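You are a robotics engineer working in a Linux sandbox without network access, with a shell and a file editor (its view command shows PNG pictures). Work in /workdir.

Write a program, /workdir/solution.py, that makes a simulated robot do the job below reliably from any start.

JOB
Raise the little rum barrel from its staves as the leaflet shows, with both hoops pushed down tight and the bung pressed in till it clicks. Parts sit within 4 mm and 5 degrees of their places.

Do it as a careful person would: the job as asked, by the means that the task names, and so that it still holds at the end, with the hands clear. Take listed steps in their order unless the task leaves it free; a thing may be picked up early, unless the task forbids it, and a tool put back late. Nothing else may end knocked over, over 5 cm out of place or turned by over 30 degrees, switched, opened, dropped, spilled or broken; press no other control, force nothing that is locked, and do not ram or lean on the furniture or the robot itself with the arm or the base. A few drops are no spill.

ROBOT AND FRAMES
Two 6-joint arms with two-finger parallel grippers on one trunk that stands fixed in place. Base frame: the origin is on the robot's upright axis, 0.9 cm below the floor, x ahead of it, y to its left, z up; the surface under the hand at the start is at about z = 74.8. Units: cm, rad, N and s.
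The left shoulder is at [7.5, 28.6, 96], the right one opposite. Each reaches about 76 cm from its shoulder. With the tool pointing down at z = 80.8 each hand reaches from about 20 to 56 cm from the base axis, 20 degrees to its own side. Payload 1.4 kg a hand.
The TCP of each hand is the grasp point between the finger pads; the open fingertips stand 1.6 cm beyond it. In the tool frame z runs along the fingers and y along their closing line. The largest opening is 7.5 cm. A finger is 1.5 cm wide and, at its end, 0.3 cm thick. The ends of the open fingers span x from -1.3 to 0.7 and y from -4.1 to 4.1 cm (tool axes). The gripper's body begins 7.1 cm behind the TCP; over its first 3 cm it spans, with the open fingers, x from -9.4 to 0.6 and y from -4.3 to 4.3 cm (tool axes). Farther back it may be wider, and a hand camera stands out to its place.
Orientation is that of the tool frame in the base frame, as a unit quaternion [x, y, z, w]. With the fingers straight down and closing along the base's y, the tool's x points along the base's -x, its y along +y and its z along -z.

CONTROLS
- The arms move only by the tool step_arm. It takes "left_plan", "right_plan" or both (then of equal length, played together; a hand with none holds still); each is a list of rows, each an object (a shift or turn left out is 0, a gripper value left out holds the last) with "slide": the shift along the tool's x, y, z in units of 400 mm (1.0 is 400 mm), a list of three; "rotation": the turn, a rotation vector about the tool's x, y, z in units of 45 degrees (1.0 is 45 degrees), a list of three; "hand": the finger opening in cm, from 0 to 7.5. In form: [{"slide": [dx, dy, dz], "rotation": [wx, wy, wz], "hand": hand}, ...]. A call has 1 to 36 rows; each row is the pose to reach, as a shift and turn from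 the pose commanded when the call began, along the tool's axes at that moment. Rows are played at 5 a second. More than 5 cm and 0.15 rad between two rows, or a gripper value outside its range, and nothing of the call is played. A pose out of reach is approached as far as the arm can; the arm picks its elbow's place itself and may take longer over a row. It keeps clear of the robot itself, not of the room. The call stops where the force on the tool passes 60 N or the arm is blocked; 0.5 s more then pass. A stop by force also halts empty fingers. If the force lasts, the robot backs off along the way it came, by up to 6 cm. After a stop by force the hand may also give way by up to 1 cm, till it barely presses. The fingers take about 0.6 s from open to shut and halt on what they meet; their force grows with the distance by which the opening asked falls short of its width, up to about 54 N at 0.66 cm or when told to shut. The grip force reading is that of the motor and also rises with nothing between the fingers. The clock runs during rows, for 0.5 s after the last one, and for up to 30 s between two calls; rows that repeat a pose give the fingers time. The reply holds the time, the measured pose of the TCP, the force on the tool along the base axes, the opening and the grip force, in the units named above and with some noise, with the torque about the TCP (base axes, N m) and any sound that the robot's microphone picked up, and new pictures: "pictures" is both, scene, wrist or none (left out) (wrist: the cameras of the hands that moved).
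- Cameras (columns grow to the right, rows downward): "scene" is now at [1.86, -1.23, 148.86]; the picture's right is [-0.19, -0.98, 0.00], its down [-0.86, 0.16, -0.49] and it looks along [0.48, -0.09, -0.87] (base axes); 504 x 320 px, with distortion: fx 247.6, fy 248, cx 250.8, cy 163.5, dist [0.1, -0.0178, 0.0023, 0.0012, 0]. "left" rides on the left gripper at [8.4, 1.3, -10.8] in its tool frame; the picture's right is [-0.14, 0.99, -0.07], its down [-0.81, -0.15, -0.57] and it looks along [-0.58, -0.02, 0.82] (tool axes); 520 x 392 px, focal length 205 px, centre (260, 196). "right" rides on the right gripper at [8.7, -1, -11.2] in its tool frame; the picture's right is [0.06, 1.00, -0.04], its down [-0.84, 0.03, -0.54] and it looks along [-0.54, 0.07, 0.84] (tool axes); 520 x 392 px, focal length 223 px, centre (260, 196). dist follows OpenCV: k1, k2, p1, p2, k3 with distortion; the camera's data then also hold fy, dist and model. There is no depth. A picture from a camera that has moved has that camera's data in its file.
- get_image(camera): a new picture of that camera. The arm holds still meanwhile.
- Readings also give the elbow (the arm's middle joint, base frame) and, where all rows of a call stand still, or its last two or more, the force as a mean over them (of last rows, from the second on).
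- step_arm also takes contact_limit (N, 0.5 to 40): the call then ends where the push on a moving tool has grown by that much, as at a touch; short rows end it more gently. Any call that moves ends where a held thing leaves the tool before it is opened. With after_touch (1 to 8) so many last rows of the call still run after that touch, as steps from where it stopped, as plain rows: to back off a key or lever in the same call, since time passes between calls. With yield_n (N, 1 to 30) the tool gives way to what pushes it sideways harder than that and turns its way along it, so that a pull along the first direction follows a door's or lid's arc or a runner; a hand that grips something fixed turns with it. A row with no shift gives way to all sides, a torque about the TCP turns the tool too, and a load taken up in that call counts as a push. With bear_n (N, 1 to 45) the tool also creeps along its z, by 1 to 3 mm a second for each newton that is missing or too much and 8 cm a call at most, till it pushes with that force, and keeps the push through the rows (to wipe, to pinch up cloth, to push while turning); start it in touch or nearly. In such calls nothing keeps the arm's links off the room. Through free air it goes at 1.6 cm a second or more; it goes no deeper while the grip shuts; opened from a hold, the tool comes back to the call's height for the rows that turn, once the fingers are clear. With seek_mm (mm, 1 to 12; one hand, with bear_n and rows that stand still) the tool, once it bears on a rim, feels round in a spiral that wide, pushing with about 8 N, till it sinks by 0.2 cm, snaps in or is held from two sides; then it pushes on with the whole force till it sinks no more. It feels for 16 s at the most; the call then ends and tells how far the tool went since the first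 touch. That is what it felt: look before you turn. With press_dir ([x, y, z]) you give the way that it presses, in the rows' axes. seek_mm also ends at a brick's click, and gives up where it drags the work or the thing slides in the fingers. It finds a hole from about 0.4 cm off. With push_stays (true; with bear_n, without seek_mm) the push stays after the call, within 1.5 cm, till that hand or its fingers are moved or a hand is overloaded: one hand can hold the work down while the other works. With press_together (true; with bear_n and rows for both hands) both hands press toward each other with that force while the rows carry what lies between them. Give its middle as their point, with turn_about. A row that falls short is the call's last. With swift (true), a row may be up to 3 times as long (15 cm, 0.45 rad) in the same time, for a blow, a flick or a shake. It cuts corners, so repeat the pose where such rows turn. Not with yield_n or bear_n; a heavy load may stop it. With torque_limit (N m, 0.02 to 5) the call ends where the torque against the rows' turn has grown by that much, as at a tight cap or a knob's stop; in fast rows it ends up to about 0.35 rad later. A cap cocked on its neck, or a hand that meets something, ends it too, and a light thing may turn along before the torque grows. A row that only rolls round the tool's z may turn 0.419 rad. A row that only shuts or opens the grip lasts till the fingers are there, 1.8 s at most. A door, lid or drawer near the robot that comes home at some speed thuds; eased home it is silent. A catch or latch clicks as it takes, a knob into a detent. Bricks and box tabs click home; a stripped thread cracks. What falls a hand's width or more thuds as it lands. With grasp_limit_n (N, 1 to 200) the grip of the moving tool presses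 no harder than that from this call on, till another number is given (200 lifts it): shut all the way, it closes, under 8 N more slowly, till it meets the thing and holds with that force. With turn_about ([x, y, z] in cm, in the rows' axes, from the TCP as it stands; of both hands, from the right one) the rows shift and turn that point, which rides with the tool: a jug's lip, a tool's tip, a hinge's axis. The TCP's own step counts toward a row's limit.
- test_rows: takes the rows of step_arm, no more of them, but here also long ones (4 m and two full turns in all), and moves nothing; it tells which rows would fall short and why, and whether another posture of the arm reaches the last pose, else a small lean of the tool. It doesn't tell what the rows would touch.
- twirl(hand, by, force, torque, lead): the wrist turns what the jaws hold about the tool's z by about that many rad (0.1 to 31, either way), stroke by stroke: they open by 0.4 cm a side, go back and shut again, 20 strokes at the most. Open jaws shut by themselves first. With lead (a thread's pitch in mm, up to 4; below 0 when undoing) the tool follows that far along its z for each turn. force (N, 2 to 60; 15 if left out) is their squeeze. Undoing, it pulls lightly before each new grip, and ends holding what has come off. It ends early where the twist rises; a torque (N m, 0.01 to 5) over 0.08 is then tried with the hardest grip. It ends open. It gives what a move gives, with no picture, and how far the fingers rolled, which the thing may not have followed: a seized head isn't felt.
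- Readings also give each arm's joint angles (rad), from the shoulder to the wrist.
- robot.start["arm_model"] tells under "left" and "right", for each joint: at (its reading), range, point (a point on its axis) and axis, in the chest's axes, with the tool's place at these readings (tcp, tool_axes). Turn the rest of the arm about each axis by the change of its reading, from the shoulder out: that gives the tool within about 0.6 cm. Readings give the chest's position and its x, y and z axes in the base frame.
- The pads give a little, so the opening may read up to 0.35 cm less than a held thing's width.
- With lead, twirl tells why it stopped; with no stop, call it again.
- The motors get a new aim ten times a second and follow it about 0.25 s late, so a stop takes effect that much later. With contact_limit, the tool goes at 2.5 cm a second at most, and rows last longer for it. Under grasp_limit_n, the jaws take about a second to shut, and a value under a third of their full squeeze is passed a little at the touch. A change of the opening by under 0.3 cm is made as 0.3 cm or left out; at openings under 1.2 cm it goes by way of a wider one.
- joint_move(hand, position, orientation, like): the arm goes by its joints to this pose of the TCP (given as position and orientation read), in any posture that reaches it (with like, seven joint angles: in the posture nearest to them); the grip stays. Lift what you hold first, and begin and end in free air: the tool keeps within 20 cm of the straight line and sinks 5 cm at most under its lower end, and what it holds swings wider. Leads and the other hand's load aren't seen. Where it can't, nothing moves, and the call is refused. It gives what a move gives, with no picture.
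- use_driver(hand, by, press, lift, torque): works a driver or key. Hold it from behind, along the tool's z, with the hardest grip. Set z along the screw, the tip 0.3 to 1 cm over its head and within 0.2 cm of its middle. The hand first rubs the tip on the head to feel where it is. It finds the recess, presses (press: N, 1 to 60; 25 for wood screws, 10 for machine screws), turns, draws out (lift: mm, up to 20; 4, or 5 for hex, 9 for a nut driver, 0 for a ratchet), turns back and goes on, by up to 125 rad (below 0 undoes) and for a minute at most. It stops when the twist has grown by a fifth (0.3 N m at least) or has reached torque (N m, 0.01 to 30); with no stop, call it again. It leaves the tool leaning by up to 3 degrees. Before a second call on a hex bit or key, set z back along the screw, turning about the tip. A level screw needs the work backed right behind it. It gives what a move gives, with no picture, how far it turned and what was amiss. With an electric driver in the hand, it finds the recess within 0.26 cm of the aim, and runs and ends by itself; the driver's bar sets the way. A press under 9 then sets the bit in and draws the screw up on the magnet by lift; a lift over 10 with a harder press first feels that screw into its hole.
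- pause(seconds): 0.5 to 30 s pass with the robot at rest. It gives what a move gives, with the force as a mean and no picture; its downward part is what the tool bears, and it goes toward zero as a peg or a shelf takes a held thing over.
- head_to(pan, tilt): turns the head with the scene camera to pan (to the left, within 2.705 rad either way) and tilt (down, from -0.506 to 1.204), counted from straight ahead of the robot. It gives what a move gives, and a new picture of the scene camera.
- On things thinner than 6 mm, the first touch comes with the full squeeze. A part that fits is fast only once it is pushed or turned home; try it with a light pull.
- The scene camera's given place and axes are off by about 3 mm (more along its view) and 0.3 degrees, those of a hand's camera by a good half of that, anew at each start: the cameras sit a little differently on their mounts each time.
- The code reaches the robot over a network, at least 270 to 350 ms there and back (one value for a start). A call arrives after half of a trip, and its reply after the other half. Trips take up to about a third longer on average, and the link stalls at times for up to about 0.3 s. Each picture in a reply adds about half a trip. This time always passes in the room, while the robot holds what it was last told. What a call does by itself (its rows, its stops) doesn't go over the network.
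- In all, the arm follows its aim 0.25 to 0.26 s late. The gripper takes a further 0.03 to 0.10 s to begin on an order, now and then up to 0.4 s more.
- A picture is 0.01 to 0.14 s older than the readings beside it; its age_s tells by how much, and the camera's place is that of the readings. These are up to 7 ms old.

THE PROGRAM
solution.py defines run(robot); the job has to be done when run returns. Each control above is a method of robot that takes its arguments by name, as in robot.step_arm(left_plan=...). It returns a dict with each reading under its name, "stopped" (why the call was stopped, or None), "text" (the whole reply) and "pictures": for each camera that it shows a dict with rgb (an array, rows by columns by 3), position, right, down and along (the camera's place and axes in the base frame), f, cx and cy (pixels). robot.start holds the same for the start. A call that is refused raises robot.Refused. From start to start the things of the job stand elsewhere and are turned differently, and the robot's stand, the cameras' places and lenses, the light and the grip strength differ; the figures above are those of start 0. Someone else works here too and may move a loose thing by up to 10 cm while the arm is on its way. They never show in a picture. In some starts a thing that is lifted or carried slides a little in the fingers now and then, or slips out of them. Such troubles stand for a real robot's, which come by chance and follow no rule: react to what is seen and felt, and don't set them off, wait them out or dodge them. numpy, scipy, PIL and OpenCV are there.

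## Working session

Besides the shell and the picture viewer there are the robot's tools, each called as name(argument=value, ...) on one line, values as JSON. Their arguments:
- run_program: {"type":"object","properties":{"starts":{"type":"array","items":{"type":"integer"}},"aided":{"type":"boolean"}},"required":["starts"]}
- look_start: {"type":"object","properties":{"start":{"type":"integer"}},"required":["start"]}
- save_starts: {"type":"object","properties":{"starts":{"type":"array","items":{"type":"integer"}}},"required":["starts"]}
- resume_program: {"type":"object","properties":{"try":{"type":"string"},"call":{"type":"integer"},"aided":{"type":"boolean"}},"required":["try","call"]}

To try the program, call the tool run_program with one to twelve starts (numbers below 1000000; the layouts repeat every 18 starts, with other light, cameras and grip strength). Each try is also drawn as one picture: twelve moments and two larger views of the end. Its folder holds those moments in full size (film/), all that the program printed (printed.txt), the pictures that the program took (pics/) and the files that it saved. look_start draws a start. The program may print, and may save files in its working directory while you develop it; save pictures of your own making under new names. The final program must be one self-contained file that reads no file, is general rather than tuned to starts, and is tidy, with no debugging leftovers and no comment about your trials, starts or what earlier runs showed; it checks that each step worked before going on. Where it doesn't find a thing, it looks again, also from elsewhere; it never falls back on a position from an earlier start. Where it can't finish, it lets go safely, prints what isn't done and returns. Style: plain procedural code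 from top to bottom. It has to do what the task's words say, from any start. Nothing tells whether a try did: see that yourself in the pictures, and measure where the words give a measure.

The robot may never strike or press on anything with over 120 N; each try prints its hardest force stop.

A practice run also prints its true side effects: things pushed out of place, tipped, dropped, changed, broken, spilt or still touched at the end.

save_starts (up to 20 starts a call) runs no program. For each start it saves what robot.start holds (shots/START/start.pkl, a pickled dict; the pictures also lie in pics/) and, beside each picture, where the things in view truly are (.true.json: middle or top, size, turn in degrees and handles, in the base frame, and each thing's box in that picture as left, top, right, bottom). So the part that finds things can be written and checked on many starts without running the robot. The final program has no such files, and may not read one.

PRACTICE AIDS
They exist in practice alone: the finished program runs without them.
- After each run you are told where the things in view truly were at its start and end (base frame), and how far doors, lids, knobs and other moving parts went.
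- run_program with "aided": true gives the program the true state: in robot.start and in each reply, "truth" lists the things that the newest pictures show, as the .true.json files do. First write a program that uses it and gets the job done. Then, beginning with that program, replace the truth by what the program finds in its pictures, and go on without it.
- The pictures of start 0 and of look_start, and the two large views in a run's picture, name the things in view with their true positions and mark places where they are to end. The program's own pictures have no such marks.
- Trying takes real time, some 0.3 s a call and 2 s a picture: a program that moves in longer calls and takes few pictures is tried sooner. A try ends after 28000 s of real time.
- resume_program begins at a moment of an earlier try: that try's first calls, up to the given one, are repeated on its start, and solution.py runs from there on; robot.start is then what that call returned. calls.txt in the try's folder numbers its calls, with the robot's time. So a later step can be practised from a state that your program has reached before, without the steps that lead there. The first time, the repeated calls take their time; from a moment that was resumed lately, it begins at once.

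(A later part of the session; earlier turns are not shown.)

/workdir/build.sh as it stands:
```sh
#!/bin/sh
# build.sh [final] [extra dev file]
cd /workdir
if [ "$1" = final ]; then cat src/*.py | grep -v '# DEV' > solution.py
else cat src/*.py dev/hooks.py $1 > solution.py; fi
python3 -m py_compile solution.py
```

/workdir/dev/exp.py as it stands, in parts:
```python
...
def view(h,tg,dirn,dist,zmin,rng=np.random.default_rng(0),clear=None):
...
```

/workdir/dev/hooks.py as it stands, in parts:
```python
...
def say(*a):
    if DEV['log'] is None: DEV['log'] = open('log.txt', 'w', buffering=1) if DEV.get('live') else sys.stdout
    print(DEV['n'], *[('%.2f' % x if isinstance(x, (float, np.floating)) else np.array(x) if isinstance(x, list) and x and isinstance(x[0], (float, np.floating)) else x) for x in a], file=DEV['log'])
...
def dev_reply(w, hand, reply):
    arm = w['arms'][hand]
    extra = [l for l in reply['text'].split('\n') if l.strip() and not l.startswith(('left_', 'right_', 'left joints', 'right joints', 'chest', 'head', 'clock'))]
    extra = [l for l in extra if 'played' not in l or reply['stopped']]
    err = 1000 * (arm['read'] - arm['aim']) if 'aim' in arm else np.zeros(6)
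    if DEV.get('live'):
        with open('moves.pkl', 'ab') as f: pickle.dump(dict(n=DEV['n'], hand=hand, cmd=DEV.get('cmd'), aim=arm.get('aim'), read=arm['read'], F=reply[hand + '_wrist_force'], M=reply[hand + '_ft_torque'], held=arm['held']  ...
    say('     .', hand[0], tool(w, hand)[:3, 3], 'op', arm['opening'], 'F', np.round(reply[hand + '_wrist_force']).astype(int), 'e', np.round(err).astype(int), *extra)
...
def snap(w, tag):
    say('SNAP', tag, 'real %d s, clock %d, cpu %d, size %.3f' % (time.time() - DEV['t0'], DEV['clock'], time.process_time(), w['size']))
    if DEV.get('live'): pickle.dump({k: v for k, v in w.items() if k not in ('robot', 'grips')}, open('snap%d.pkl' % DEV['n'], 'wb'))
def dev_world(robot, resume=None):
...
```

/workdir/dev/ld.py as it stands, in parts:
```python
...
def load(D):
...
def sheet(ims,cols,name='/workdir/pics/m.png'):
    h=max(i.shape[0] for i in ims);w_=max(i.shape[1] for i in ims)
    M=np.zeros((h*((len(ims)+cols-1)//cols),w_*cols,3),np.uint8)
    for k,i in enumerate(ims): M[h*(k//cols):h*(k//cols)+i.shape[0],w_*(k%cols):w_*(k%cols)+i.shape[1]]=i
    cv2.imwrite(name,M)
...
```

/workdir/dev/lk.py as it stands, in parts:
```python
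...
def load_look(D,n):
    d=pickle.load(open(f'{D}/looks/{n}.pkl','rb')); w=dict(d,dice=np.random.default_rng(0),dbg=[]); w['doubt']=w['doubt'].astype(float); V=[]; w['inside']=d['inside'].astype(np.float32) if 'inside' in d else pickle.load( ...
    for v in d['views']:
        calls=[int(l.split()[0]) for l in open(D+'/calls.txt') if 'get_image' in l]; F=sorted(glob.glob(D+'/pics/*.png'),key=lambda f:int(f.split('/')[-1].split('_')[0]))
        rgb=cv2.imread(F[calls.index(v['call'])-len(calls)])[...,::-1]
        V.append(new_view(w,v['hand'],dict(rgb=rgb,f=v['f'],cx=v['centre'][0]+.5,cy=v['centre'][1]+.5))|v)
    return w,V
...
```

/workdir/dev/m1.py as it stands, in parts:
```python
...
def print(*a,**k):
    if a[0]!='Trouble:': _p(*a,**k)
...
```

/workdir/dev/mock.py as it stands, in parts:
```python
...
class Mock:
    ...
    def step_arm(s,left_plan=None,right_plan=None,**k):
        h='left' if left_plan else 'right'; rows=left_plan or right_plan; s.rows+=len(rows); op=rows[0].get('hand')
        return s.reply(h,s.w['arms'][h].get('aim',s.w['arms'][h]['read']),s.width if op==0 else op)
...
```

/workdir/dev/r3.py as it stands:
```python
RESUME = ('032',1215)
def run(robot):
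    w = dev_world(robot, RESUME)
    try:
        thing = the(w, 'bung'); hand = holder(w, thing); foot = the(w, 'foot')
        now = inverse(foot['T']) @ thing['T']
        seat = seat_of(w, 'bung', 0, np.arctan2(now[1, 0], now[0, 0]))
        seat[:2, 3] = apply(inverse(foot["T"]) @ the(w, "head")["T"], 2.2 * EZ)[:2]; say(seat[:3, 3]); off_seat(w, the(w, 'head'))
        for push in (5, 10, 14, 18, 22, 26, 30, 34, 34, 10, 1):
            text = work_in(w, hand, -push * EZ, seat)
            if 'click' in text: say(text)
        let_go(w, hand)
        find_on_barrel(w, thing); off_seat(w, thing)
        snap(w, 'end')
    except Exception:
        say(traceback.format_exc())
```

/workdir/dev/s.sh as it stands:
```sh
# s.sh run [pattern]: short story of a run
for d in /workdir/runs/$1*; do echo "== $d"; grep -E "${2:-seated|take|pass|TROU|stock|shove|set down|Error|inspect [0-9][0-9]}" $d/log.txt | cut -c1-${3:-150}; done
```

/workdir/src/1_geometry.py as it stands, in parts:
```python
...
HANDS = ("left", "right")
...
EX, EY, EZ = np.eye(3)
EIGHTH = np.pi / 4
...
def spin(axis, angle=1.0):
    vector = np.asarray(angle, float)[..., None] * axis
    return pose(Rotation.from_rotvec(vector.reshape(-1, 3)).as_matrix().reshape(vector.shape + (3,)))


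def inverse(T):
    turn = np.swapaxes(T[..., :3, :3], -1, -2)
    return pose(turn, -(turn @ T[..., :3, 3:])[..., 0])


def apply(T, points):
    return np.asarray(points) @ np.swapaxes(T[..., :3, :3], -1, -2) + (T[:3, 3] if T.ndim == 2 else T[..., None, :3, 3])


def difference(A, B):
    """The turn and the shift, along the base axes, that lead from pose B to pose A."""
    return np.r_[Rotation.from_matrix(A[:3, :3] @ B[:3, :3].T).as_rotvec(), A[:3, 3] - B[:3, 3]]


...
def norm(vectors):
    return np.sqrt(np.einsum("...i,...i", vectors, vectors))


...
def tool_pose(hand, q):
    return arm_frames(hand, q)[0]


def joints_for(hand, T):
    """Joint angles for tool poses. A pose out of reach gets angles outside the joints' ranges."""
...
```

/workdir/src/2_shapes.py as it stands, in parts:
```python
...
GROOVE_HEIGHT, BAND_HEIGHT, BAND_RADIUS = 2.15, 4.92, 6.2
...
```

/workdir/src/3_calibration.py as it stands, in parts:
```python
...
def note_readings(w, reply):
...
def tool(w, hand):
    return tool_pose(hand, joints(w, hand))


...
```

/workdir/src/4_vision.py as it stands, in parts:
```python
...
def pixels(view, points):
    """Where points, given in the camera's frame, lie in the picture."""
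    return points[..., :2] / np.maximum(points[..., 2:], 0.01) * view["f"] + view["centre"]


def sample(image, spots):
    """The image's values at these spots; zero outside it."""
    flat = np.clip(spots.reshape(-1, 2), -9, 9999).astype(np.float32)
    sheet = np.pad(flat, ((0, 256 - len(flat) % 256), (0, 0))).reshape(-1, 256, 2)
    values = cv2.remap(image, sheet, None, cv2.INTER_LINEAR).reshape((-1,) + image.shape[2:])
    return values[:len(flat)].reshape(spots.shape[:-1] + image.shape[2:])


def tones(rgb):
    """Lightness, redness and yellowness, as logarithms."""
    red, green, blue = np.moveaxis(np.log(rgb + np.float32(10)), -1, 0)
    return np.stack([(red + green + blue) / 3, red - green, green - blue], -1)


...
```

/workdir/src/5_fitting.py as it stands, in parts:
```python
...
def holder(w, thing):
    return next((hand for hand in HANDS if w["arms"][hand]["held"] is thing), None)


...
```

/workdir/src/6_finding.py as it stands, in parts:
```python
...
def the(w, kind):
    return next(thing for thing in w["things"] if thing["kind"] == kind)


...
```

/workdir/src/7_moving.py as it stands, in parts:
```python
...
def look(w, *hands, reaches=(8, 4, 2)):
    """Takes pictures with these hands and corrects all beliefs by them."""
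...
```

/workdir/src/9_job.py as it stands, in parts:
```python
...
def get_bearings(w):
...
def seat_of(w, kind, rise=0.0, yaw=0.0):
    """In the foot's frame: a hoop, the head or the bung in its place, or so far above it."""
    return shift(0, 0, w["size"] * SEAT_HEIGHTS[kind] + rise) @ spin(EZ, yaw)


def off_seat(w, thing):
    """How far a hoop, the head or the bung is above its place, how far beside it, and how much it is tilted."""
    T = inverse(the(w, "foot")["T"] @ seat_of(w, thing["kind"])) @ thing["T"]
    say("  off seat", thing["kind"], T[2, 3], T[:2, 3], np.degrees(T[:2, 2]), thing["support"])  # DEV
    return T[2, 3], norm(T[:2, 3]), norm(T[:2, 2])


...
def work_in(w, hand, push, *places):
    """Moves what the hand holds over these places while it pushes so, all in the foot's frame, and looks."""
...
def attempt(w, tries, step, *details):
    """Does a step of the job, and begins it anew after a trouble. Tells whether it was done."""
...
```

```bash
cd /workdir && cat > dev/r4.py <<'EOF'
def run(robot):
    import resource
    w = dev_world(robot)
    try:
        get_bearings(w)
        snap(w, 'found'); say('RSS', resource.getrusage(0).ru_maxrss // 1024)
        attempt(w, 3, place_foot)
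        snap(w, 'placed'); say('RSS', resource.getrusage(0).ru_maxrss // 1024)
        for slot in range(8):
            attempt(w, 1, band_view, slot)
        snap(w, 'end')
    except Exception:
        say(traceback.format_exc())
EOF
./build.sh dev/r4.py; grep SNAP runs/02[23]*/log.txt | tail -5; python3 - <<'EOF'
import pickle
for s in range(18):
    try:
        exec(open('/workdir/dev/ld.py').read()) if s==0 else None
        w,V,th=pickle.load(open(f'/tmp/det{s}.pkl','rb')); print(s,the(w,'foot')['T'][:2,3],end='; ')
    except Exception as e: print(s,e)
EOF
```

```text
runs/023_start15/log.txt:723 SNAP held real 274 s, clock 1150, cpu 7, size 0.993
runs/023_start15/log.txt:740 SNAP held real 308 s, clock 1180, cpu 10, size 0.993
runs/023_start15/log.txt:763 SNAP held real 354 s, clock 1216, cpu 12, size 0.993
runs/023_start15/log.txt:769 SNAP insert real 379 s, clock 1236, cpu 12, size 0.993
runs/023_start15/log.txt:820 SNAP stave 7 real 448 s, clock 1283, cpu 15, size 0.993
0 [ 48.94 -11.89]; 1 [47.83 -2.7 ]; 2 [52.47  2.74]; 3 [45.18  3.21]; 4 [43.91 11.3 ]; 5 [44.16 -6.46]; 6 [55.68 -2.92]; 7 [ 50.89 -13.52]; 8 [48.31 11.53]; 9 [54.51  9.69]; 10 [ 49.66 -12.28]; 11 [46.58 -7.06]; 12 [51.05 -9.07]; 13 [ 57.03 -15.68]; 14 [58.82 -0.46]; 15 [41.87 -1.54]; 16 [41.22  0.24]; 17 [52.24 -7.64]; 
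```

run_program(starts=[18,20,31,32], aided=true)

```text
start 18: the program ran to its end; ended at 200 s after 69 calls; force stops 0; side effects: none; picture: runs/034_start18/film.png
truly, at the start (base frame, cm): barrel foot middle [49.0, -12.4, 77.5], turned -20.0 degrees; tap stave middle [34.3, 2.5, 76.5], turned -153.0 degrees; oak stave middle [66.8, 2.4, 76.0], turned -36.0 degrees; oak stave middle [53.8, 5.9, 79.4], turned -34.0 degrees; oak stave middle [67.4, 15.6, 76.0], turned -107.0 degrees; oak stave middle [29.2, -19.1, 76.0], turned -53.0 degrees; oak stave middle [44.9, -30.8, 84.0], turned -103.0 degrees; oak stave middle [44.6, -46.1, 76.5], turned -125.0 degrees; oak stave middle [63.0, -11.4, 76.0], turned -139.0 degrees; wide hoop middle [42.7, 26.5, 75.7], turned -96.0 degrees; small hoop middle [49.0, -51.4, 75.6], turned 148.0 degrees; barrel head middle [32.7, -9.1, 76.0], turned -89.0 degrees; barrel bung middle [26.5, -44.4, 76.3], turned 42.0 degrees; bung block middle [30.2, -34.6, 75.9], turned -143.0 degrees; stave block middle [48.5, -31.5, 76.5], turned -102.0 degrees; stave block middle [49.0, 4.5, 76.5], turned -100.0 degrees
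truly, at the end (base frame, cm): barrel foot middle [49.0, -12.4, 77.5], turned -20.0 degrees; tap stave middle [34.3, 2.5, 76.5], turned -153.0 degrees; oak stave middle [66.8, 2.4, 76.0], turned -36.0 degrees; oak stave middle [53.8, 5.9, 79.4], turned -34.0 degrees; oak stave middle [67.4, 15.6, 76.0], turned -107.0 degrees; oak stave middle [29.2, -19.1, 76.0], turned -53.0 degrees; oak stave middle [44.9, -30.8, 84.0], turned -103.0 degrees; oak stave middle [44.6, -46.1, 76.5], turned -125.0 degrees; oak stave middle [63.0, -11.4, 76.0], turned -139.0 degrees; wide hoop middle [42.7, 26.5, 75.7], turned -96.0 degrees; barrel head middle [32.7, -9.1, 76.0], turned -89.0 degrees; barrel bung middle [26.5, -44.4, 76.3], turned 42.0 degrees; stave block middle [49.0, 4.5, 76.5], turned -100.0 degrees; stave block middle [48.5, -31.5, 76.5], turned -102.0 degrees; leaflet middle [79.5, -17.5, 88.1], turned -101.0 degrees; bung block middle [30.2, -34.6, 75.9], turned -143.0 degrees

start 20: the program ran to its end; ended at 237 s after 89 calls; force stops 0; side effects: none; picture: runs/034_start20/film.png
truly, at the start (base frame, cm): barrel foot middle [52.7, 2.7, 76.2], turned -92.0 degrees; tap stave middle [38.4, 1.0, 75.9], turned 10.0 degrees; oak stave middle [66.5, 14.0, 74.8], turned 43.0 degrees; oak stave middle [30.0, 18.9, 74.8], turned -31.0 degrees; oak stave middle [36.7, 31.4, 74.8], turned -93.0 degrees; oak stave middle [35.0, -36.1, 74.8], turned 16.0 degrees; oak stave middle [46.7, -39.7, 74.8], turned 165.0 degrees; oak stave middle [69.2, 3.8, 74.8], turned 44.0 degrees; oak stave middle [40.3, -14.6, 74.8], turned 179.0 degrees; wide hoop middle [69.7, -31.4, 74.5], turned -42.0 degrees; small hoop middle [56.7, 38.5, 74.3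], turned 178.0 degrees; barrel head middle [37.5, 0.4, 74.8], turned -55.0 degrees; barrel bung middle [31.4, -12.3, 75.0], turned -174.0 degrees; bung block middle [42.6, -29.4, 76.6], turned -110.0 degrees; stave block middle [48.5, 20.8, 77.4], turned -80.0 degrees; stave block middle [56.9, -13.0, 75.2], turned -55.0 degrees
truly, at the end (base frame, cm): barrel foot middle [48.9, 7.9, 76.2], turned -46.0 degrees; tap stave middle [38.4, 1.0, 75.9], turned 10.0 degrees; oak stave middle [66.5, 14.0, 74.8], turned 43.0 degrees; oak stave middle [30.0, 18.9, 74.8], turned -31.0 degrees; oak stave middle [36.7, 31.4, 74.8], turned -93.0 degrees; oak stave middle [35.0, -36.1, 74.8], turned 16.0 degrees; oak stave middle [46.7, -39.7, 74.8], turned 165.0 degrees; oak stave middle [69.2, 3.8, 74.8], turned 44.0 degrees; oak stave middle [40.3, -14.6, 74.8], turned 179.0 degrees; wide hoop middle [69.7, -31.4, 74.5], turned -42.0 degrees; small hoop middle [56.7, 38.5, 74.3], turned 178.0 degrees; barrel head middle [37.5, 0.4, 74.8], turned -55.0 degrees; barrel bung middle [31.4, -12.3, 75.0], turned -174.0 degrees; stave block middle [48.5, 20.8, 77.4], turned -80.0 degrees; stave block middle [56.9, -13.0, 75.2], turned -55.0 degrees; leaflet middle [83.0, 9.5, 85.9], turned -79.0 degrees

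start 31: the program ran to its end; ended at 575 s after 198 calls; force stops 0; side effects: none; picture: runs/034_start31/film.png
truly, at the start (base frame, cm): barrel foot middle [57.2, -15.6, 75.5], turned -168.0 degrees; tap stave middle [56.7, 14.3, 74.2], turned 105.0 degrees; oak stave middle [38.2, 13.9, 74.1], turned -140.0 degrees; oak stave middle [64.1, 5.5, 74.1], turned 170.0 degrees; oak stave middle [42.7, 22.0, 74.1], turned 52.0 degrees; oak stave middle [33.5, -51.5, 74.3], turned 51.0 degrees; oak stave middle [24.8, -41.6, 74.1], turned -11.0 degrees; oak stave middle [48.3, -34.9, 81.4], turned -96.0 degrees; oak stave middle [62.7, -37.5, 74.1], turned 178.0 degrees; wide hoop middle [56.6, 28.0, 73.8], turned 105.0 degrees; small hoop middle [49.0, -50.7, 73.7], turned -10.0 degrees; barrel head middle [34.4, -15.8, 74.1], turned 25.0 degrees; barrel bung middle [33.6, -26.3, 74.4], turned 6.0 degrees; stave block middle [46.3, -34.7, 74.5], turned -95.0 degrees; bung block middle [31.3, -43.0, 74.0], turned 94.0 degrees; stave block middle [48.7, -0.4, 74.5], turned -66.0 degrees
truly, at the end (base frame, cm): barrel foot middle [30.2, 3.5, 75.5], turned -91.0 degrees; tap stave middle [56.7, 14.3, 74.2], turned 105.0 degrees; oak stave middle [38.2, 13.9, 74.1], turned -140.0 degrees; oak stave middle [64.1, 5.5, 74.1], turned 170.0 degrees; oak stave middle [42.7, 22.0, 74.1], turned 52.0 degrees; oak stave middle [33.5, -51.5, 74.3], turned 51.0 degrees; oak stave middle [24.8, -41.6, 74.1], turned -11.0 degrees; oak stave middle [48.3, -34.9, 81.4], turned -96.0 degrees; oak stave middle [62.7, -37.5, 74.1], turned 178.0 degrees; wide hoop middle [56.6, 28.0, 73.8], turned 105.0 degrees; small hoop middle [49.0, -50.7, 73.7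], turned -10.0 degrees; barrel head middle [34.4, -15.8, 74.1], turned 25.0 degrees; barrel bung middle [33.6, -26.3, 74.4], turned 6.0 degrees; stave block middle [48.7, -0.4, 74.5], turned -66.0 degrees; bung block middle [31.3, -43.0, 74.0], turned 94.0 degrees; stave block middle [46.3, -34.7, 74.5], turned -95.0 degrees

start 32: the program ran to its end; ended at 350 s after 139 calls; force stops 0; side effects: none; picture: runs/034_start32/film.png
truly, at the start (base frame, cm): barrel foot middle [58.7, -0.7, 77.1], turned 107.0 degrees; tap stave middle [51.5, 21.3, 82.8], turned 0.0 degrees; oak stave middle [66.7, 23.6, 75.6], turned -161.0 degrees; oak stave middle [30.0, 17.6, 75.6], turned 44.0 degrees; oak stave middle [45.2, 35.6, 75.6], turned 2.0 degrees; oak stave middle [39.0, 6.4, 75.6], turned -61.0 degrees; oak stave middle [28.3, -19.0, 75.6], turned -36.0 degrees; oak stave middle [62.4, -26.6, 75.8], turned 1.0 degrees; oak stave middle [61.7, -33.6, 75.7], turned -85.0 degrees; wide hoop middle [55.9, 32.6, 75.3], turned -93.0 degrees; small hoop middle [48.2, -34.3, 75.1], turned -101.0 degrees; barrel head middle [30.9, -1.8, 75.6], turned -2.0 degrees; barrel bung middle [33.7, -22.5, 75.9], turned -120.0 degrees; stave block middle [47.8, -16.7, 76.0], turned -96.0 degrees; bung block middle [35.4, -29.3, 75.5], turned -58.0 degrees; stave block middle [51.2, 18.2, 76.0], turned -96.0 degrees
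truly, at the end (base frame, cm): barrel foot middle [37.6, -0.8, 77.1], turned 120.0 degrees; tap stave middle [51.5, 21.3, 82.8], turned 0.0 degrees; oak stave middle [66.7, 23.6, 75.6], turned -161.0 degrees; oak stave middle [30.0, 17.6, 75.6], turned 44.0 degrees; oak stave middle [45.2, 35.6, 75.6], turned 2.0 degrees; oak stave middle [36.6, 40.0, 75.6], turned -177.0 degrees; oak stave middle [28.3, -19.0, 75.6], turned -36.0 degrees; oak stave middle [62.4, -26.6, 75.8], turned 1.0 degrees; oak stave middle [61.7, -33.6, 75.7], turned -85.0 degrees; wide hoop middle [55.9, 32.6, 75.3], turned -93.0 degrees; small hoop middle [48.2, -34.3, 75.1], turned -101.0 degrees; barrel head middle [34.0, -44.6, 75.6], turned -24.0 degrees; barrel bung middle [33.7, -22.5, 75.9], turned -120.0 degrees; stave block middle [47.8, -16.7, 76.0], turned -96.0 degrees; stave block middle [51.2, 18.2, 76.0], turned -96.0 degrees; bung block middle [35.4, -29.3, 75.5], turned -58.0 degrees
```

```bash
cd /workdir; sh dev/s.sh 034 "site|take|TROU|stock|shove|set down|Error|band|RSS|SNAP (found|end)" 130
```

```text
== /workdir/runs/034_start18
38 SNAP found real 75 s, clock 40, cpu 23, size 1.064
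38 RSS 307
38 site [ 49.04 -11.97] []
38 RSS 320
38 band view 0 -1.15 left
43 band view 1 -1.60 left
48 band view 2 -1.87 left
52 band view 3 -1.94 right
57 band view 4 -1.91 right
61 band view 5 -1.49 right
64 band view 6 -1.70 right
67 band view 7 -1.13 right
69 SNAP end real 179 s, clock 199, cpu 28, size 1.065
== /workdir/runs/034_start20
38 SNAP found real 80 s, clock 41, cpu 25, size 1.014
38 RSS 342
38 site [49.  8.] []
38 take foot [52.51  2.78 74.13] left costs [1.9 1.9] grip [-6.26  0.46  4.79] [ 0.19 -0.28 -0.94] 2.10
47 set down foot [49.    8.   73.93]
61 site [48.68  7.99] []
61 RSS 342
61 band view 0 -1.26 left
64 band view 1 -1.09 left
67 band view 2 -1.65 left
72 band view 3 -1.79 left
75 band view 4 -1.94 right
78 band view 5 -1.88 right
81 band view 6 -1.68 right
86 band view 7 -0.43 right
89 SNAP end real 217 s, clock 236, cpu 31, size 1.016
== /workdir/runs/034_start31
38 SNAP found real 81 s, clock 41, cpu 27, size 0.976
38 RSS 311
64 stock foot:87 leaf:0 stav:83 stav:88 head:92 oak :92 tap :95 oak :96 oak :85 oak :86 oak :98 oak :86 oak :90 bung:LOST wide:76 
64 site [30.  4.] []
64 take foot [ 57.05 -15.7   73.42] right costs [inf 1.9] grip [-4.59 -3.94  4.66] [ 0.33 -0.06 -0.94] 2.10
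73 set down foot [30.    4.   73.44]
87 site [30.12  3.44] []
87 RSS 335
114 stock foot:83 leaf:0 stav:85 stav:85 head:93 oak :91 tap :95 oak :97 oak :85 oak :87 oak :99 oak :82 oak :92 bung:LOST wide:75
114 band view 0 -1.89 left
146 stock foot:84 leaf:0 stav:81 stav:91 head:91 oak :89 tap :94 oak :96 oak :82 oak :85 oak :96 oak :78 oak :89 bung:42 wide:76 s
146 band view 1 -1.56 left
175 stock foot:82 leaf:0 stav:90 stav:86 head:93 oak :89 tap :96 oak :96 oak :86 oak :86 oak :98 oak :78 oak :90 bung:7 wide:74 sm
175 band view 2 0.31 left
178 band view 3 -1.49 right
183 band view 4 -2.03 right
188 band view 5 -1.94 right
191 band view 6 -1.58 right
196 band view 7 -1.93 left
198 SNAP end real 451 s, clock 574, cpu 52, size 0.979
== /workdir/runs/034_start32
38 SNAP found real 77 s, clock 42, cpu 24, size 1.068
38 RSS 329
38 site [38.  0.] ['head', 'oak stave']
38 take oak stave [39.    6.75 75.04] left costs [10.6 11.9] grip [-1.45  0.    5.18] [1. 0. 0.] 7.18
47 set down oak stave [36.42 40.51 75.03]
58 site [38.  0.] ['head']
58 take head [30.94 -1.37 74.48] right costs [inf 7.6] grip [-0.17  0.1   2.77] [ 0.  0. -1.] 5.34
69 set down head [ 34.3  -44.33  74.41]
79 site [38.  0.] []
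79 take foot [58.7  -0.14 74.69] right costs [2.1 2. ] grip [-6.58 -0.46  4.96] [ 0.19  0.28 -0.94] 2.10
92 set down foot [38.    0.   74.41]
106 site [37.67 -0.39] []
106 RSS 343
106 band view 0 -1.50 left
111 band view 1 -1.77 left
115 band view 2 -1.84 left
119 band view 3 -1.54 left
124 band view 4 -1.84 right
129 band view 5 -1.91 right
132 band view 6 -1.69 right
137 band view 7 -1.52 right
139 SNAP end real 325 s, clock 349, cpu 40, size 1.070
```

```bash
cd /workdir && cat dev/lk.py | head -30; grep -n "def sheet" -A8 dev/ld.py; cat > dev/b3.py <<'EOF'
__name__='x'; exec(open('/workdir/dev/lk.py').read())
def band_data(D):
    L=open(D+'/log.txt').read().split('\n'); out=[]
    ns=sorted(int(f.split('/')[-1][:-4]) for f in glob.glob(D+'/looks/*.pkl'))
    for l in L:
        if 'band view' in l:
            n,slot=int(l.split()[0]),int(l.split()[3]); m=min([k for k in ns if k>n],default=None)
            if m is None or float(l.split()[4])>.5: continue
            w,V=load_look(D,m); th=pickle.load(open(D+'/looks/%d.pkl'%m,'rb'))['truth']; F=the(w,'foot')['T']
            y=[t['yaw'] for t in th if t['name']=='barrel foot']
            true=int(round((np.radians(y[0]-90)-np.arctan2(F[1,0],F[0,0]))/EIGHTH))%8 if y else -1
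            out.append((w,V[0],slot,true))
    return out
if len(sys.argv)>1 and sys.argv[1]=='show':
  ims=[]
  for D in sorted(glob.glob('/workdir/runs/034*')):
    for w,v,slot,true in band_data(D):
        F=the(w,'foot')['T']@spin(EZ,slot*EIGHTH)
        a,z=np.meshgrid(np.arange(-.4,.4,.005),np.arange(4.9,2.1,-.03)); r=np.interp(z,[2.15,4.92],[5.72,6.29])
        P=apply(inverse(v['T'])@F,w['size']*np.stack([r*np.cos(a),r*np.sin(a),z],-1).reshape(-1,3))
        im=sample(v['rgb'],pixels(v,P)).reshape(a.shape+(3,))[...,::-1].astype(float)
        im=np.ascontiguousarray(np.clip((im/np.median(im))**1.5*120,0,255).astype(np.uint8))
        if slot==true: im[:4]=(0,0,255)
        ims.append(im)
  sheet(ims,8)
EOF
python3 dev/b3.py show
```

```text
# lk.py run cols scale call[l|r][:x0,y0,x1,y1] ...
exec(open('/workdir/dev/ld.py').read())
def load_look(D,n):
    d=pickle.load(open(f'{D}/looks/{n}.pkl','rb')); w=dict(d,dice=np.random.default_rng(0),dbg=[]); w['doubt']=w['doubt'].astype(float); V=[]; w['inside']=d['inside'].astype(np.float32) if 'inside' in d else pickle.load(open(glob.glob(D+'/snap*')[0],'rb'))['inside']
    for v in d['views']:
        calls=[int(l.split()[0]) for l in open(D+'/calls.txt') if 'get_image' in l]; F=sorted(glob.glob(D+'/pics/*.png'),key=lambda f:int(f.split('/')[-1].split('_')[0]))
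        rgb=cv2.imread(F[calls.index(v['call'])-len(calls)])[...,::-1]
        V.append(new_view(w,v['hand'],dict(rgb=rgb,f=v['f'],cx=v['centre'][0]+.5,cy=v['centre'][1]+.5))|v)
    return w,V
def rundir(s): 
    a=s.split('_'); return sorted(glob.glob('/workdir/runs/%03d_*%s'%(int(a[0]),'start'+a[1] if len(a)>1 else '')))[0]
if __name__=='__main__':
    D=rundir(sys.argv[1]); ims=[]; sc=float(sys.argv[3])
    for a in sys.argv[4:]:
        a,_,crop=a.partition(':'); n=int(a.rstrip('lr-')); w,V=load_look(D,n)
        for v in V:
            if a.rstrip('-')[-1] in 'lr' and v['hand'][0]!=a.rstrip('-')[-1]: continue
            im=dev_overlay(w,v,sc) if a[-1]!='-' else cv2.resize(v['rgb'][...,::-1],None,fx=sc,fy=sc,interpolation=cv2.INTER_CUBIC)
            if crop: c=[int(sc*int(x)) for x in crop.split(',')]; im=im[c[1]:c[3],c[0]:c[2]].copy()
            cv2.putText(im,str(n)+v['hand'][0],(3,14),0,.5,(0,255,255)); ims.append(im)
    sheet(ims,int(sys.argv[2]))
24:def sheet(ims,cols,name='/workdir/pics/m.png'):
25-    h=max(i.shape[0] for i in ims);w_=max(i.shape[1] for i in ims)
26-    M=np.zeros((h*((len(ims)+cols-1)//cols),w_*cols,3),np.uint8)
27-    for k,i in enumerate(ims): M[h*(k//cols):h*(k//cols)+i.shape[0],w_*(k%cols):w_*(k%cols)+i.shape[1]]=i
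28-    cv2.imwrite(name,M)
29-KIND={'barrel foot':'foot','barrel head':'head','barrel bung':'bung'}
30-def from_truth(w,t):
31-    k=KIND.get(t['name'],t['name']); c=np.array(t['centre']); y=np.radians(t['yaw']); s=w['size']
32-    if k=='leaflet': return []
```

View /workdir/pics/m.png

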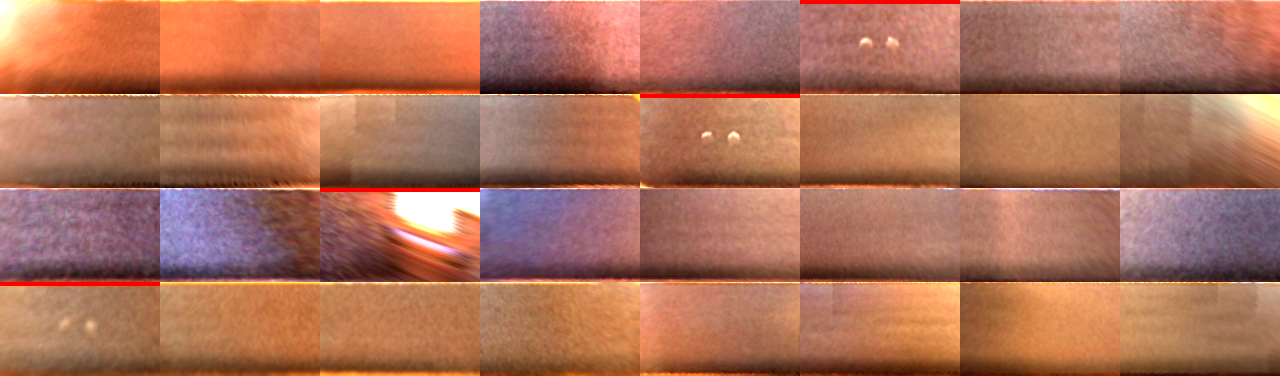

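```bash
cd /workdir && cat > dev/b4.py <<'EOF'
exec(open('/workdir/dev/b3.py').read())
def rivet_score(w, view, slot):
    angle, z = np.meshgrid(slot * EIGHTH + np.arange(-30, 31) * 0.0082, np.arange(2.8, 4.5, 0.05))
    radius = np.interp(z, [GROOVE_HEIGHT, BAND_HEIGHT], [5.72, 6.29])
    points = apply(inverse(view["T"]) @ the(w, "foot")["T"], w["size"] * np.stack([radius * np.cos(angle), radius * np.sin(angle), z], -1))
    band = tones(sample(view["smooth"], pixels(view, points)))[..., 0]
    band = cv2.GaussianBlur(band, (0, 0), 1.5)
    ring = np.array([np.roll(band, (dy, dx), (0, 1)) for dy, dx in ((0,7),(0,-7),(7,0),(-7,0),(5,5),(-5,5),(5,-5),(-5,-5))])
    spots = (band - np.sort(ring,0)[-3])[8:-8, 8:-8]
    pair = np.minimum(spots[:, 16:], spots[:, :-16])
    k = np.unravel_index(pair.argmax(), pair.shape)
    return pair.max(), z[k[0]+8,0], k[1]-14
for D in sorted(glob.glob('/workdir/runs/034*')):
    for w,v,slot,true in band_data(D):
        print(('*' if slot==true else '')+'%.3f'%rivet_score(w,v,slot)[0], ('(%.2f %d)'%rivet_score(w,v,slot)[1:]) if slot==true else '', '[%.3f]'%rivet_score(w,v,true)[0] if (slot-true)%8 in (1,7) else '', end=' ')
    print()
EOF
python3 dev/b4.py
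```

```text
-0.004   -0.001   -0.007   0.006   -0.001  [0.066] *0.196 (3.65 -1)  0.008  [0.010] 0.011   
0.021   0.037   0.010   0.012  [-0.003] *0.215 (3.70 0)  0.013  [0.188] 0.007   -0.004   
0.032   0.019  [0.200] *0.011 (3.60 -9)  0.007  [0.199] 0.016   0.008   0.015   0.006   
*0.085 (3.70 -2)  0.007  [-0.005] 0.009   0.008   0.001   0.014   -0.001   0.004  [-0.008] 
```

```bash
cd /workdir && sed -n '/take foot/,/RSS/p' runs/034_start20/log.txt | cut -c1-130 | head -42; grep -h " op 0\.[0-9]" runs/034_start3*/log.txt | awk '{for(i=1;i<NF;i++) if($i=="op") print $(i+1)}' | sort | uniq -c | tr '\n' ' '; grep -h heard runs/033*/log.txt | cut -c1-200
```

```text
38 take foot [52.51  2.78 74.13] left costs [1.9 1.9] grip [-6.26  0.46  4.79] [ 0.19 -0.28 -0.94] 2.10
39      . l [45.25  4.28 83.73] op 2.13 F [ 0 -1  0] e [ 0 -1 -3  3 -3  1]
40     look l foot 88/323 oak  96/81 head 95/39 oak  89/23 oak  93/93
41      . l [45.78  3.79 80.74] op 2.13 F [-3  3  1] e [-2  0  4 -1 -1 -3]
42     look l foot 86/287 oak  97/67 head 92/46 oak  94/91 stav 97/56
42   steer left miss 0.12 [ 0.09 -0.07  0.02] [-0.    0.25 -0.09]
43      . l [46.15  3.26 78.93] op 2.13 F [-4  4  2] e [ 1 -2  5 -2  3  5]
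44     look l foot 85/267 oak  97/62 head 89/55 oak  92/87 stav 97/49
44   steer left miss 0.09 [ 0.02 -0.08 -0.03] [-0.14  0.1  -0.29]
45      . l [46.22  3.2  78.98] op 0.30 F [-3  3  0] e [ 1 -2  3 -2  2  1]
46      . l [45.18  3.89 83.32] op 0.30 F [-1  0 -8] e [-3 24 17 18 -7 -4]
47   inspect 4 0.83 0.83 [-0.01  0.01 -0.01 -0.02 -0.03 -0.04]
47     look l *foot 82/274 oak  98/84 head 78/35 oak  97/88 stav 97/33
47 SNAP held real 108 s, clock 84, cpu 27, size 1.015
47 set down foot [49.    8.   73.93]
48      . l [43.67  4.02 81.59] op 0.30 F [-2  3 -5] e [ -2  11  12   8 -26   1]
49     look l *foot 85/271 oak  91/122 head 95/24 stav 94/26 bung 83/36
50      . l [43.73  3.91 79.33] op 0.30 F [-1  0 -2] e [ -1  10   6   8 -21   3]
51     look l *foot 83/268 oak  89/122 head 93/21 bung 86/28 oak  92/78
51   steer left miss 1.22 [-0.52  0.61 -0.71] [ 1.24  1.05 -0.25]
52      . l [43.72  3.87 79.48] op 0.30 F [-4  2 -6] e [ -2   7   7   9 -17   1]
53     look l *foot 82/268 oak  89/122 head 95/21 bung 88/28 oak  93/78
53   steer left miss 1.19 [-0.51  0.59 -0.7 ] [ 1.16  1.09 -0.35]
54      . l [44.04  3.81 78.9 ] op 0.30 F [-2  0  0] e [ 3 -6  0 15 -7  4]
55     look l *foot 85/268 oak  91/122 oak  92/78 oak  93/93 oak  93/84
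55   steer left miss 0.49 [-0.23  0.23  0.35] [ 0.16 -0.11 -0.09]
56      . l [44.06  3.73 79.04] op 0.30 F [-7  4 -1] e [ 4 -6 -8 24 -1  2]
57     look l *foot 84/270 oak  91/122 oak  92/79 oak  93/93 oak  94/84
57   steer left miss 0.54 [-0.23  0.22  0.39] [ 0.45 -0.11 -0.09]
58      . l [45.09  3.19 79.52] op 1.49 F [-2  1  0] e [  4  -6 -21  -4  13  -7]
59      . l [43.87  3.44 82.63] op 1.49 F [ 4 -2 -1] e [-2  3  1 -2 -4  3]
60     look l foot 87/305 oak  92/122 head 95/22 stav 95/32 bung 78/32
61      . l [ 32.94  42.59 106.49] op 1.49 F [2 0 1] e [12  2 -6  3  1  7]
61 site [48.68  7.99] []
61 SNAP placed real 131 s, clock 107, cpu 28, size 1.015
61 RSS 342
    105 0.00       7 0.29       7 0.32 1237      . r [41.2  -2.26 94.66] op 2.40 F [ 3  3 33] e [-1  2  8 -5  6 -1] heard: snap
```

```bash
cd /workdir && sed -i 's/for push in (5, 10, 14, 18, 22, 26, 30, 34, 34, 10, 1):/for push in (5, 12, 18, 24, 30, 33, 36, 38, 40, 42, 44, 46, 48, 50, 52):/' dev/r3.py && ./build.sh dev/r3.py
```

```text
(no output)
```

resume_program(try="032_start15", call=1215)

```text
start 15: the program ran to its end; ended at 1993 s after 19 calls; force stops 0; side effects: cask head is still touched; cask bung is still touched; picture: runs/035_start15/film.png
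truly, at the start (base frame, cm): barrel foot middle [41.9, -1.6, 77.1], turned -103.0 degrees; tap stave middle [26.6, 26.9, 76.1], turned 136.0 degrees; oak stave middle [58.6, 0.5, 75.7], turned 178.0 degrees; oak stave middle [24.4, 10.5, 75.7], turned 77.0 degrees; oak stave middle [52.4, 25.6, 75.7], turned 76.0 degrees; oak stave middle [48.6, -28.1, 75.7], turned -57.0 degrees; oak stave middle [28.5, -41.9, 75.7], turned 41.0 degrees; oak stave middle [28.8, -12.8, 75.7], turned -95.0 degrees; oak stave middle [59.1, -29.3, 76.5], turned -152.0 degrees; wide hoop middle [47.8, -40.3, 75.4], turned -76.0 degrees; small hoop middle [42.5, 43.4, 75.3], turned 172.0 degrees; barrel head middle [27.3, -2.0, 75.7], turned -84.0 degrees; barrel bung middle [21.9, -15.8, 75.9], turned -93.0 degrees; bung block middle [35.4, -35.9, 75.6], turned -67.0 degrees; stave block middle [41.5, 20.3, 76.1], turned -111.0 degrees; stave block middle [45.1, -19.2, 76.1], turned -45.0 degrees
truly, at the end (base frame, cm): barrel foot middle [42.0, -1.6, 77.1], turned -103.0 degrees; tap stave middle [35.1, -0.1, 84.7], turned -103.0 degrees; oak stave middle [46.6, 1.2, 84.7], turned 122.0 degrees; oak stave middle [39.2, 2.9, 84.7], turned -148.0 degrees; oak stave middle [44.9, -6.2, 84.7], turned 32.0 degrees; oak stave middle [43.2, 3.6, 84.7], turned 167.0 degrees; oak stave middle [40.8, -6.9, 84.7], turned -13.0 degrees; oak stave middle [47.3, -2.8, 84.7], turned 77.0 degrees; oak stave middle [37.5, -4.5, 84.7], turned -58.0 degrees; wide hoop middle [42.1, -1.7, 88.4], turned -70.0 degrees; small hoop middle [42.1, -1.7, 91.7], turned -167.0 degrees; barrel head middle [42.1, -1.7, 92.1], turned -148.0 degrees; barrel bung middle [42.1, -1.7, 93.4], turned 177.0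 degrees; stave block middle [45.1, -19.2, 76.1], turned -45.0 degrees; stave block middle [41.5, 20.3, 76.1], turned -111.0 degrees; leaflet middle [74.6, -6.2, 88.6], turned -91.0 degrees
```

```bash
cd /workdir && grep -E "^[0-9]+ +\. |off seat bung|Error" runs/035*/log.txt | cut -c1-170 | tail -24
```

```text
1216      . r [41.35 -2.07 95.71] op 2.40 F [2 1 5] e [ 0  2 -2  3  3 -1]
1218   off seat bung 0.97 [-0.16  0.01] [ 0.08 -0.2 ] 0.55
1219      . r [41.26 -2.21 95.35] op 2.40 F [ 2  2 11] e [-1  6  4  2  2 -7]
1221   off seat bung 0.63 [-0.14  0.08] [-0.56 -0.16] 0.81
1222      . r [41.21 -2.37 95.19] op 2.40 F [ 2  1 17] e [-1 -6 15 -6  9 -5]
1224   off seat bung 0.57 [-0.14  0.1 ] [0.14 0.31] 0.78
1225      . r [41.12 -2.39 94.71] op 2.40 F [ 2  2 23] e [-1 13 -4 18  7 -2]
1227   off seat bung 0.06 [-0.06  0.53] [-0.94 -0.77] 0.47
1228      . r [41.04 -2.51 94.54] op 2.40 F [ 1  0 29] e [-3 -4  9 13 14  1]
1230   off seat bung -0.25 [0.12 0.72] [-0.04 -1.27] 0.61
1231      . r [40.97 -2.59 94.14] op 2.40 F [-1  0 33] e [-2  0  5 23 20 -1] heard: snap
1233   off seat bung -0.59 [0.28 0.83] [-0.6  -2.11] 0.46
1234      . r [41.42 -1.92 95.07] op 2.40 F [0 0 3] e [  2 -20  -3   1   6   4] stops so far: 1 stopped in row 6 (right hand): the arm was blocked (hand on something outs
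    raise RuntimeError("the %s arm was stopped: %s" % (hand, reply["stopped"]))
RuntimeError: the right arm was stopped: stopped in row 6 (right hand): the arm was blocked (hand on something outside); the commanded pose is now the measured one
```

```bash
cd /workdir && grep -h "stopped in row" runs/035*/log.txt | head -1 | cut -c80-600; cat > dev/mv.py <<'EOF'
exec(open('/workdir/dev/ld.py').read())
def moves(D):
    f=open(D+'/moves.pkl','rb'); M=[]
    while True:
        try: M.append(pickle.load(f))
        except EOFError: return M
if __name__=='__main__':
  for m in moves(glob.glob('/workdir/runs/%s*'%sys.argv[1])[0]):
    if abs(m['F'][2])>15 or m['stopped']:
        T=tool_pose(m['hand'],m['read']); d=difference(m['cmd'],T); print(m['n'],m['F'],d,'%.2f %.2f'%(norm(d[:3]),norm(d[3:])),joints_for(m['hand'],m['cmd'])-m['read'],bool(m['stopped']))
EOF
python3 dev/mv.py 035; python3 dev/mv.py 033; python3 dev/mv.py 032
```

```text
 stops so far: 1 stopped in row 6 (right hand): the arm was blocked (hand on something outside); the commanded pose is now the measured one
1222 [1.6, 0.9, 17.4] [-0.2   0.27  0.01 -5.41 -3.74 -6.01] 0.33 8.91 [ 0.01  0.09  0.07  0.17 -0.   -0.  ] False
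1225 [2.5, 2.0, 22.9] [-0.26  0.36  0.01 -7.38 -5.16 -7.5 ] 0.45 11.72 [ 0.    0.13  0.1   0.22 -0.01 -0.  ] False
1228 [1.2, -0.4, 29.0] [-0.32  0.45  0.01 -9.41 -6.49 -8.73] 0.55 14.38 [ 0.01  0.16  0.13  0.26 -0.02  0.  ] False
1231 [-0.7, 0.4, 33.4] [ -0.33   0.5    0.   -10.04  -6.84  -9.47] 0.60 15.40 [-0.    0.19  0.13  0.28 -0.04  0.  ] False
1234 [-0.1, 0.0, 3.3] [ -0.41   0.59   0.   -12.09  -8.8  -11.13] 0.72 18.64 [-0.01  0.22  0.17  0.33 -0.03 -0.01] True
1225 [1.8, 0.6, 16.5] [-0.2   0.27  0.   -5.51 -3.81 -6.11] 0.34 9.06 [ 0.01  0.09  0.08  0.17 -0.    0.  ] False
1228 [-0.9, -0.8, 20.6] [-0.24  0.33  0.01 -6.67 -4.73 -7.12] 0.41 10.84 [ 0.    0.12  0.09  0.2  -0.01 -0.  ] False
1231 [2.9, 0.6, 23.5] [-0.28  0.4   0.   -8.22 -5.72 -7.55] 0.48 12.54 [ 0.    0.13  0.11  0.25 -0.02  0.  ] False
1234 [0.1, -0.9, 28.9] [-0.34  0.47  0.01 -9.59 -6.87 -8.71] 0.58 14.67 [ 0.    0.17  0.12  0.28 -0.02 -0.  ] False
1237 [3.0, 2.7, 33.3] [ -0.36   0.52   0.01 -11.    -7.73  -8.81] 0.64 16.08 [ 0.    0.17  0.15  0.32 -0.03 -0.01] False
1240 [2.0, 1.8, 31.3] [ -0.38   0.52   0.   -10.87  -7.83  -9.25] 0.65 16.28 [ 0.01  0.19  0.14  0.31 -0.01  0.01] False
1234 [-0.1, 0.4, 21.6] [ 0.3   0.28 -0.02 -5.19  5.47 -8.37] 0.41 11.27 [-0.    0.13  0.09  0.18  0.07 -0.02] False
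1235 [2.7, -1.1, 37.7] [  0.44   0.41  -0.04  -8.19   8.44 -11.4 ] 0.60 16.37 [-0.    0.2   0.15  0.24  0.11 -0.03] False
1236 [0.6, -1.5, 37.3] [  0.44   0.41  -0.04  -8.27   8.52 -11.67] 0.60 16.65 [-0.    0.2   0.16  0.23  0.11 -0.03] False
1261 [1.1, -1.7, 30.3] [ 0.38  0.34 -0.03 -6.79  7.06 -9.65] 0.51 13.75 [ 0.    0.15  0.12  0.21  0.1  -0.03] False
1262 [-0.3, 1.2, 5.6] [  0.61   0.55  -0.08 -11.68  11.96 -13.97] 0.83 21.79 [ 0.01  0.25  0.22  0.34  0.16 -0.05] True
```

```bash
cd /workdir && cat > dev/r3.py <<'EOF'
RESUME = ('032',1215)
def raw(w, hand, rows, **kw):
    r = w['robot'].step_arm(**{hand + '_plan': rows}, **kw); note_readings(w, r); dev_reply(w, hand, r); return r
def run(robot):
    w = dev_world(robot, RESUME)
    try:
        thing = the(w, 'bung'); hand = holder(w, thing); foot = the(w, 'foot')
        now = inverse(foot['T']) @ thing['T']
        seat = seat_of(w, 'bung', 0, np.arctan2(now[1, 0], now[0, 0]))
        seat[:2, 3] = apply(inverse(foot["T"]) @ the(w, "head")["T"], 2.2 * EZ)[:2]; say(seat[:3, 3]); off_seat(w, the(w, 'head'))
        for push in (5, 12, 18, 24):
            text = work_in(w, hand, -push * EZ, seat)
        for n in (30, 38, 45, 45):
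            raw(w, hand, [{}] * 15, bear_n=n, push_stays=True, press_dir=(-w['arms'][hand]['command'][2, :3]).tolist())
            say(tool(w, hand)[:3, 2])
        look(w, *HANDS); say(foot['T'][:3, 3])
    except Exception:
        say(traceback.format_exc())
EOF
./build.sh dev/r3.py
```

```text
(no output)
```

resume_program(try="032_start15", call=1215)

```text
start 15: the program ran to its end; ended at 2000 s after 18 calls; force stops 0; side effects: cask head is still touched; cask bung is still touched; picture: runs/036_start15/film.png
truly, at the start (base frame, cm): barrel foot middle [41.9, -1.6, 77.1], turned -103.0 degrees; tap stave middle [26.6, 26.9, 76.1], turned 136.0 degrees; oak stave middle [58.6, 0.5, 75.7], turned 178.0 degrees; oak stave middle [24.4, 10.5, 75.7], turned 77.0 degrees; oak stave middle [52.4, 25.6, 75.7], turned 76.0 degrees; oak stave middle [48.6, -28.1, 75.7], turned -57.0 degrees; oak stave middle [28.5, -41.9, 75.7], turned 41.0 degrees; oak stave middle [28.8, -12.8, 75.7], turned -95.0 degrees; oak stave middle [59.1, -29.3, 76.5], turned -152.0 degrees; wide hoop middle [47.8, -40.3, 75.4], turned -76.0 degrees; small hoop middle [42.5, 43.4, 75.3], turned 172.0 degrees; barrel head middle [27.3, -2.0, 75.7], turned -84.0 degrees; barrel bung middle [21.9, -15.8, 75.9], turned -93.0 degrees; bung block middle [35.4, -35.9, 75.6], turned -67.0 degrees; stave block middle [41.5, 20.3, 76.1], turned -111.0 degrees; stave block middle [45.1, -19.2, 76.1], turned -45.0 degrees
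truly, at the end (base frame, cm): barrel foot middle [42.0, -1.6, 77.1], turned -103.0 degrees; tap stave middle [35.3, 0.1, 84.7], turned -103.0 degrees; oak stave middle [46.7, 1.4, 84.7], turned 122.0 degrees; oak stave middle [39.3, 3.0, 84.7], turned -148.0 degrees; oak stave middle [45.0, -6.0, 84.7], turned 33.0 degrees; oak stave middle [43.4, 3.7, 84.7], turned 167.0 degrees; oak stave middle [41.0, -6.7, 84.7], turned -13.0 degrees; oak stave middle [47.4, -2.7, 84.7], turned 78.0 degrees; oak stave middle [37.6, -4.4, 84.7], turned -58.0 degrees; wide hoop middle [42.3, -1.5, 88.5], turned -70.0 degrees; small hoop middle [42.4, -1.4, 91.6], turned -167.0 degrees; barrel head middle [42.3, -1.4, 92.1], turned -148.0 degrees; barrel bung middle [42.3, -1.5, 93.4], turned 177.0 degrees; stave block middle [45.1, -19.2, 76.1], turned -45.0 degrees; stave block middle [41.5, 20.3, 76.1], turned -111.0 degrees; leaflet middle [74.6, -6.2, 88.6], turned -91.0 degrees
```

```bash
cd /workdir && tail -14 runs/036*/log.txt | cut -c1-420
```

```text
1224   off seat bung 0.57 [-0.12  0.1 ] [-0.01  0.51] 0.80
1225      . r [41.1  -2.36 94.54] op 2.40 F [ 0 -2 22] e [ 0 16 -3 16  5 -5]
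1227     look lr head 48/42 smal 54/264 oak  69/64 wide 60/155 oak  61/77
1227   off seat bung -0.26 [0.22 0.61] [-1.   -1.55] 0.50
1228      . r [41.06 -2.4  94.11] op 2.40 F [-1  0 31] e [ 1 16 14 -5  6 -4] heard: snap
1228 [ 0.42  0.27 -0.87]
1229      . r [41.15 -2.33 93.99] op 2.40 F [-3 -2 38] e [  2   9  32 -30   7  -9]
1229 [ 0.43  0.27 -0.86]
1230      . r [41.39 -2.18 93.93] op 2.40 F [-7 -5 48] e [  3   9  38 -51  10  -8]
1230 [ 0.44  0.28 -0.85]
1231      . r [41.43 -2.17 93.95] op 2.40 F [-8 -5 48] e [  2   9  38 -53  10  -9]
1231 [ 0.44  0.28 -0.85]
1233     look lr head 60/38 smal 60/253 wide 66/150 oak  55/65 oak  57/76
1233 [41.8  -1.66 74.69]
```

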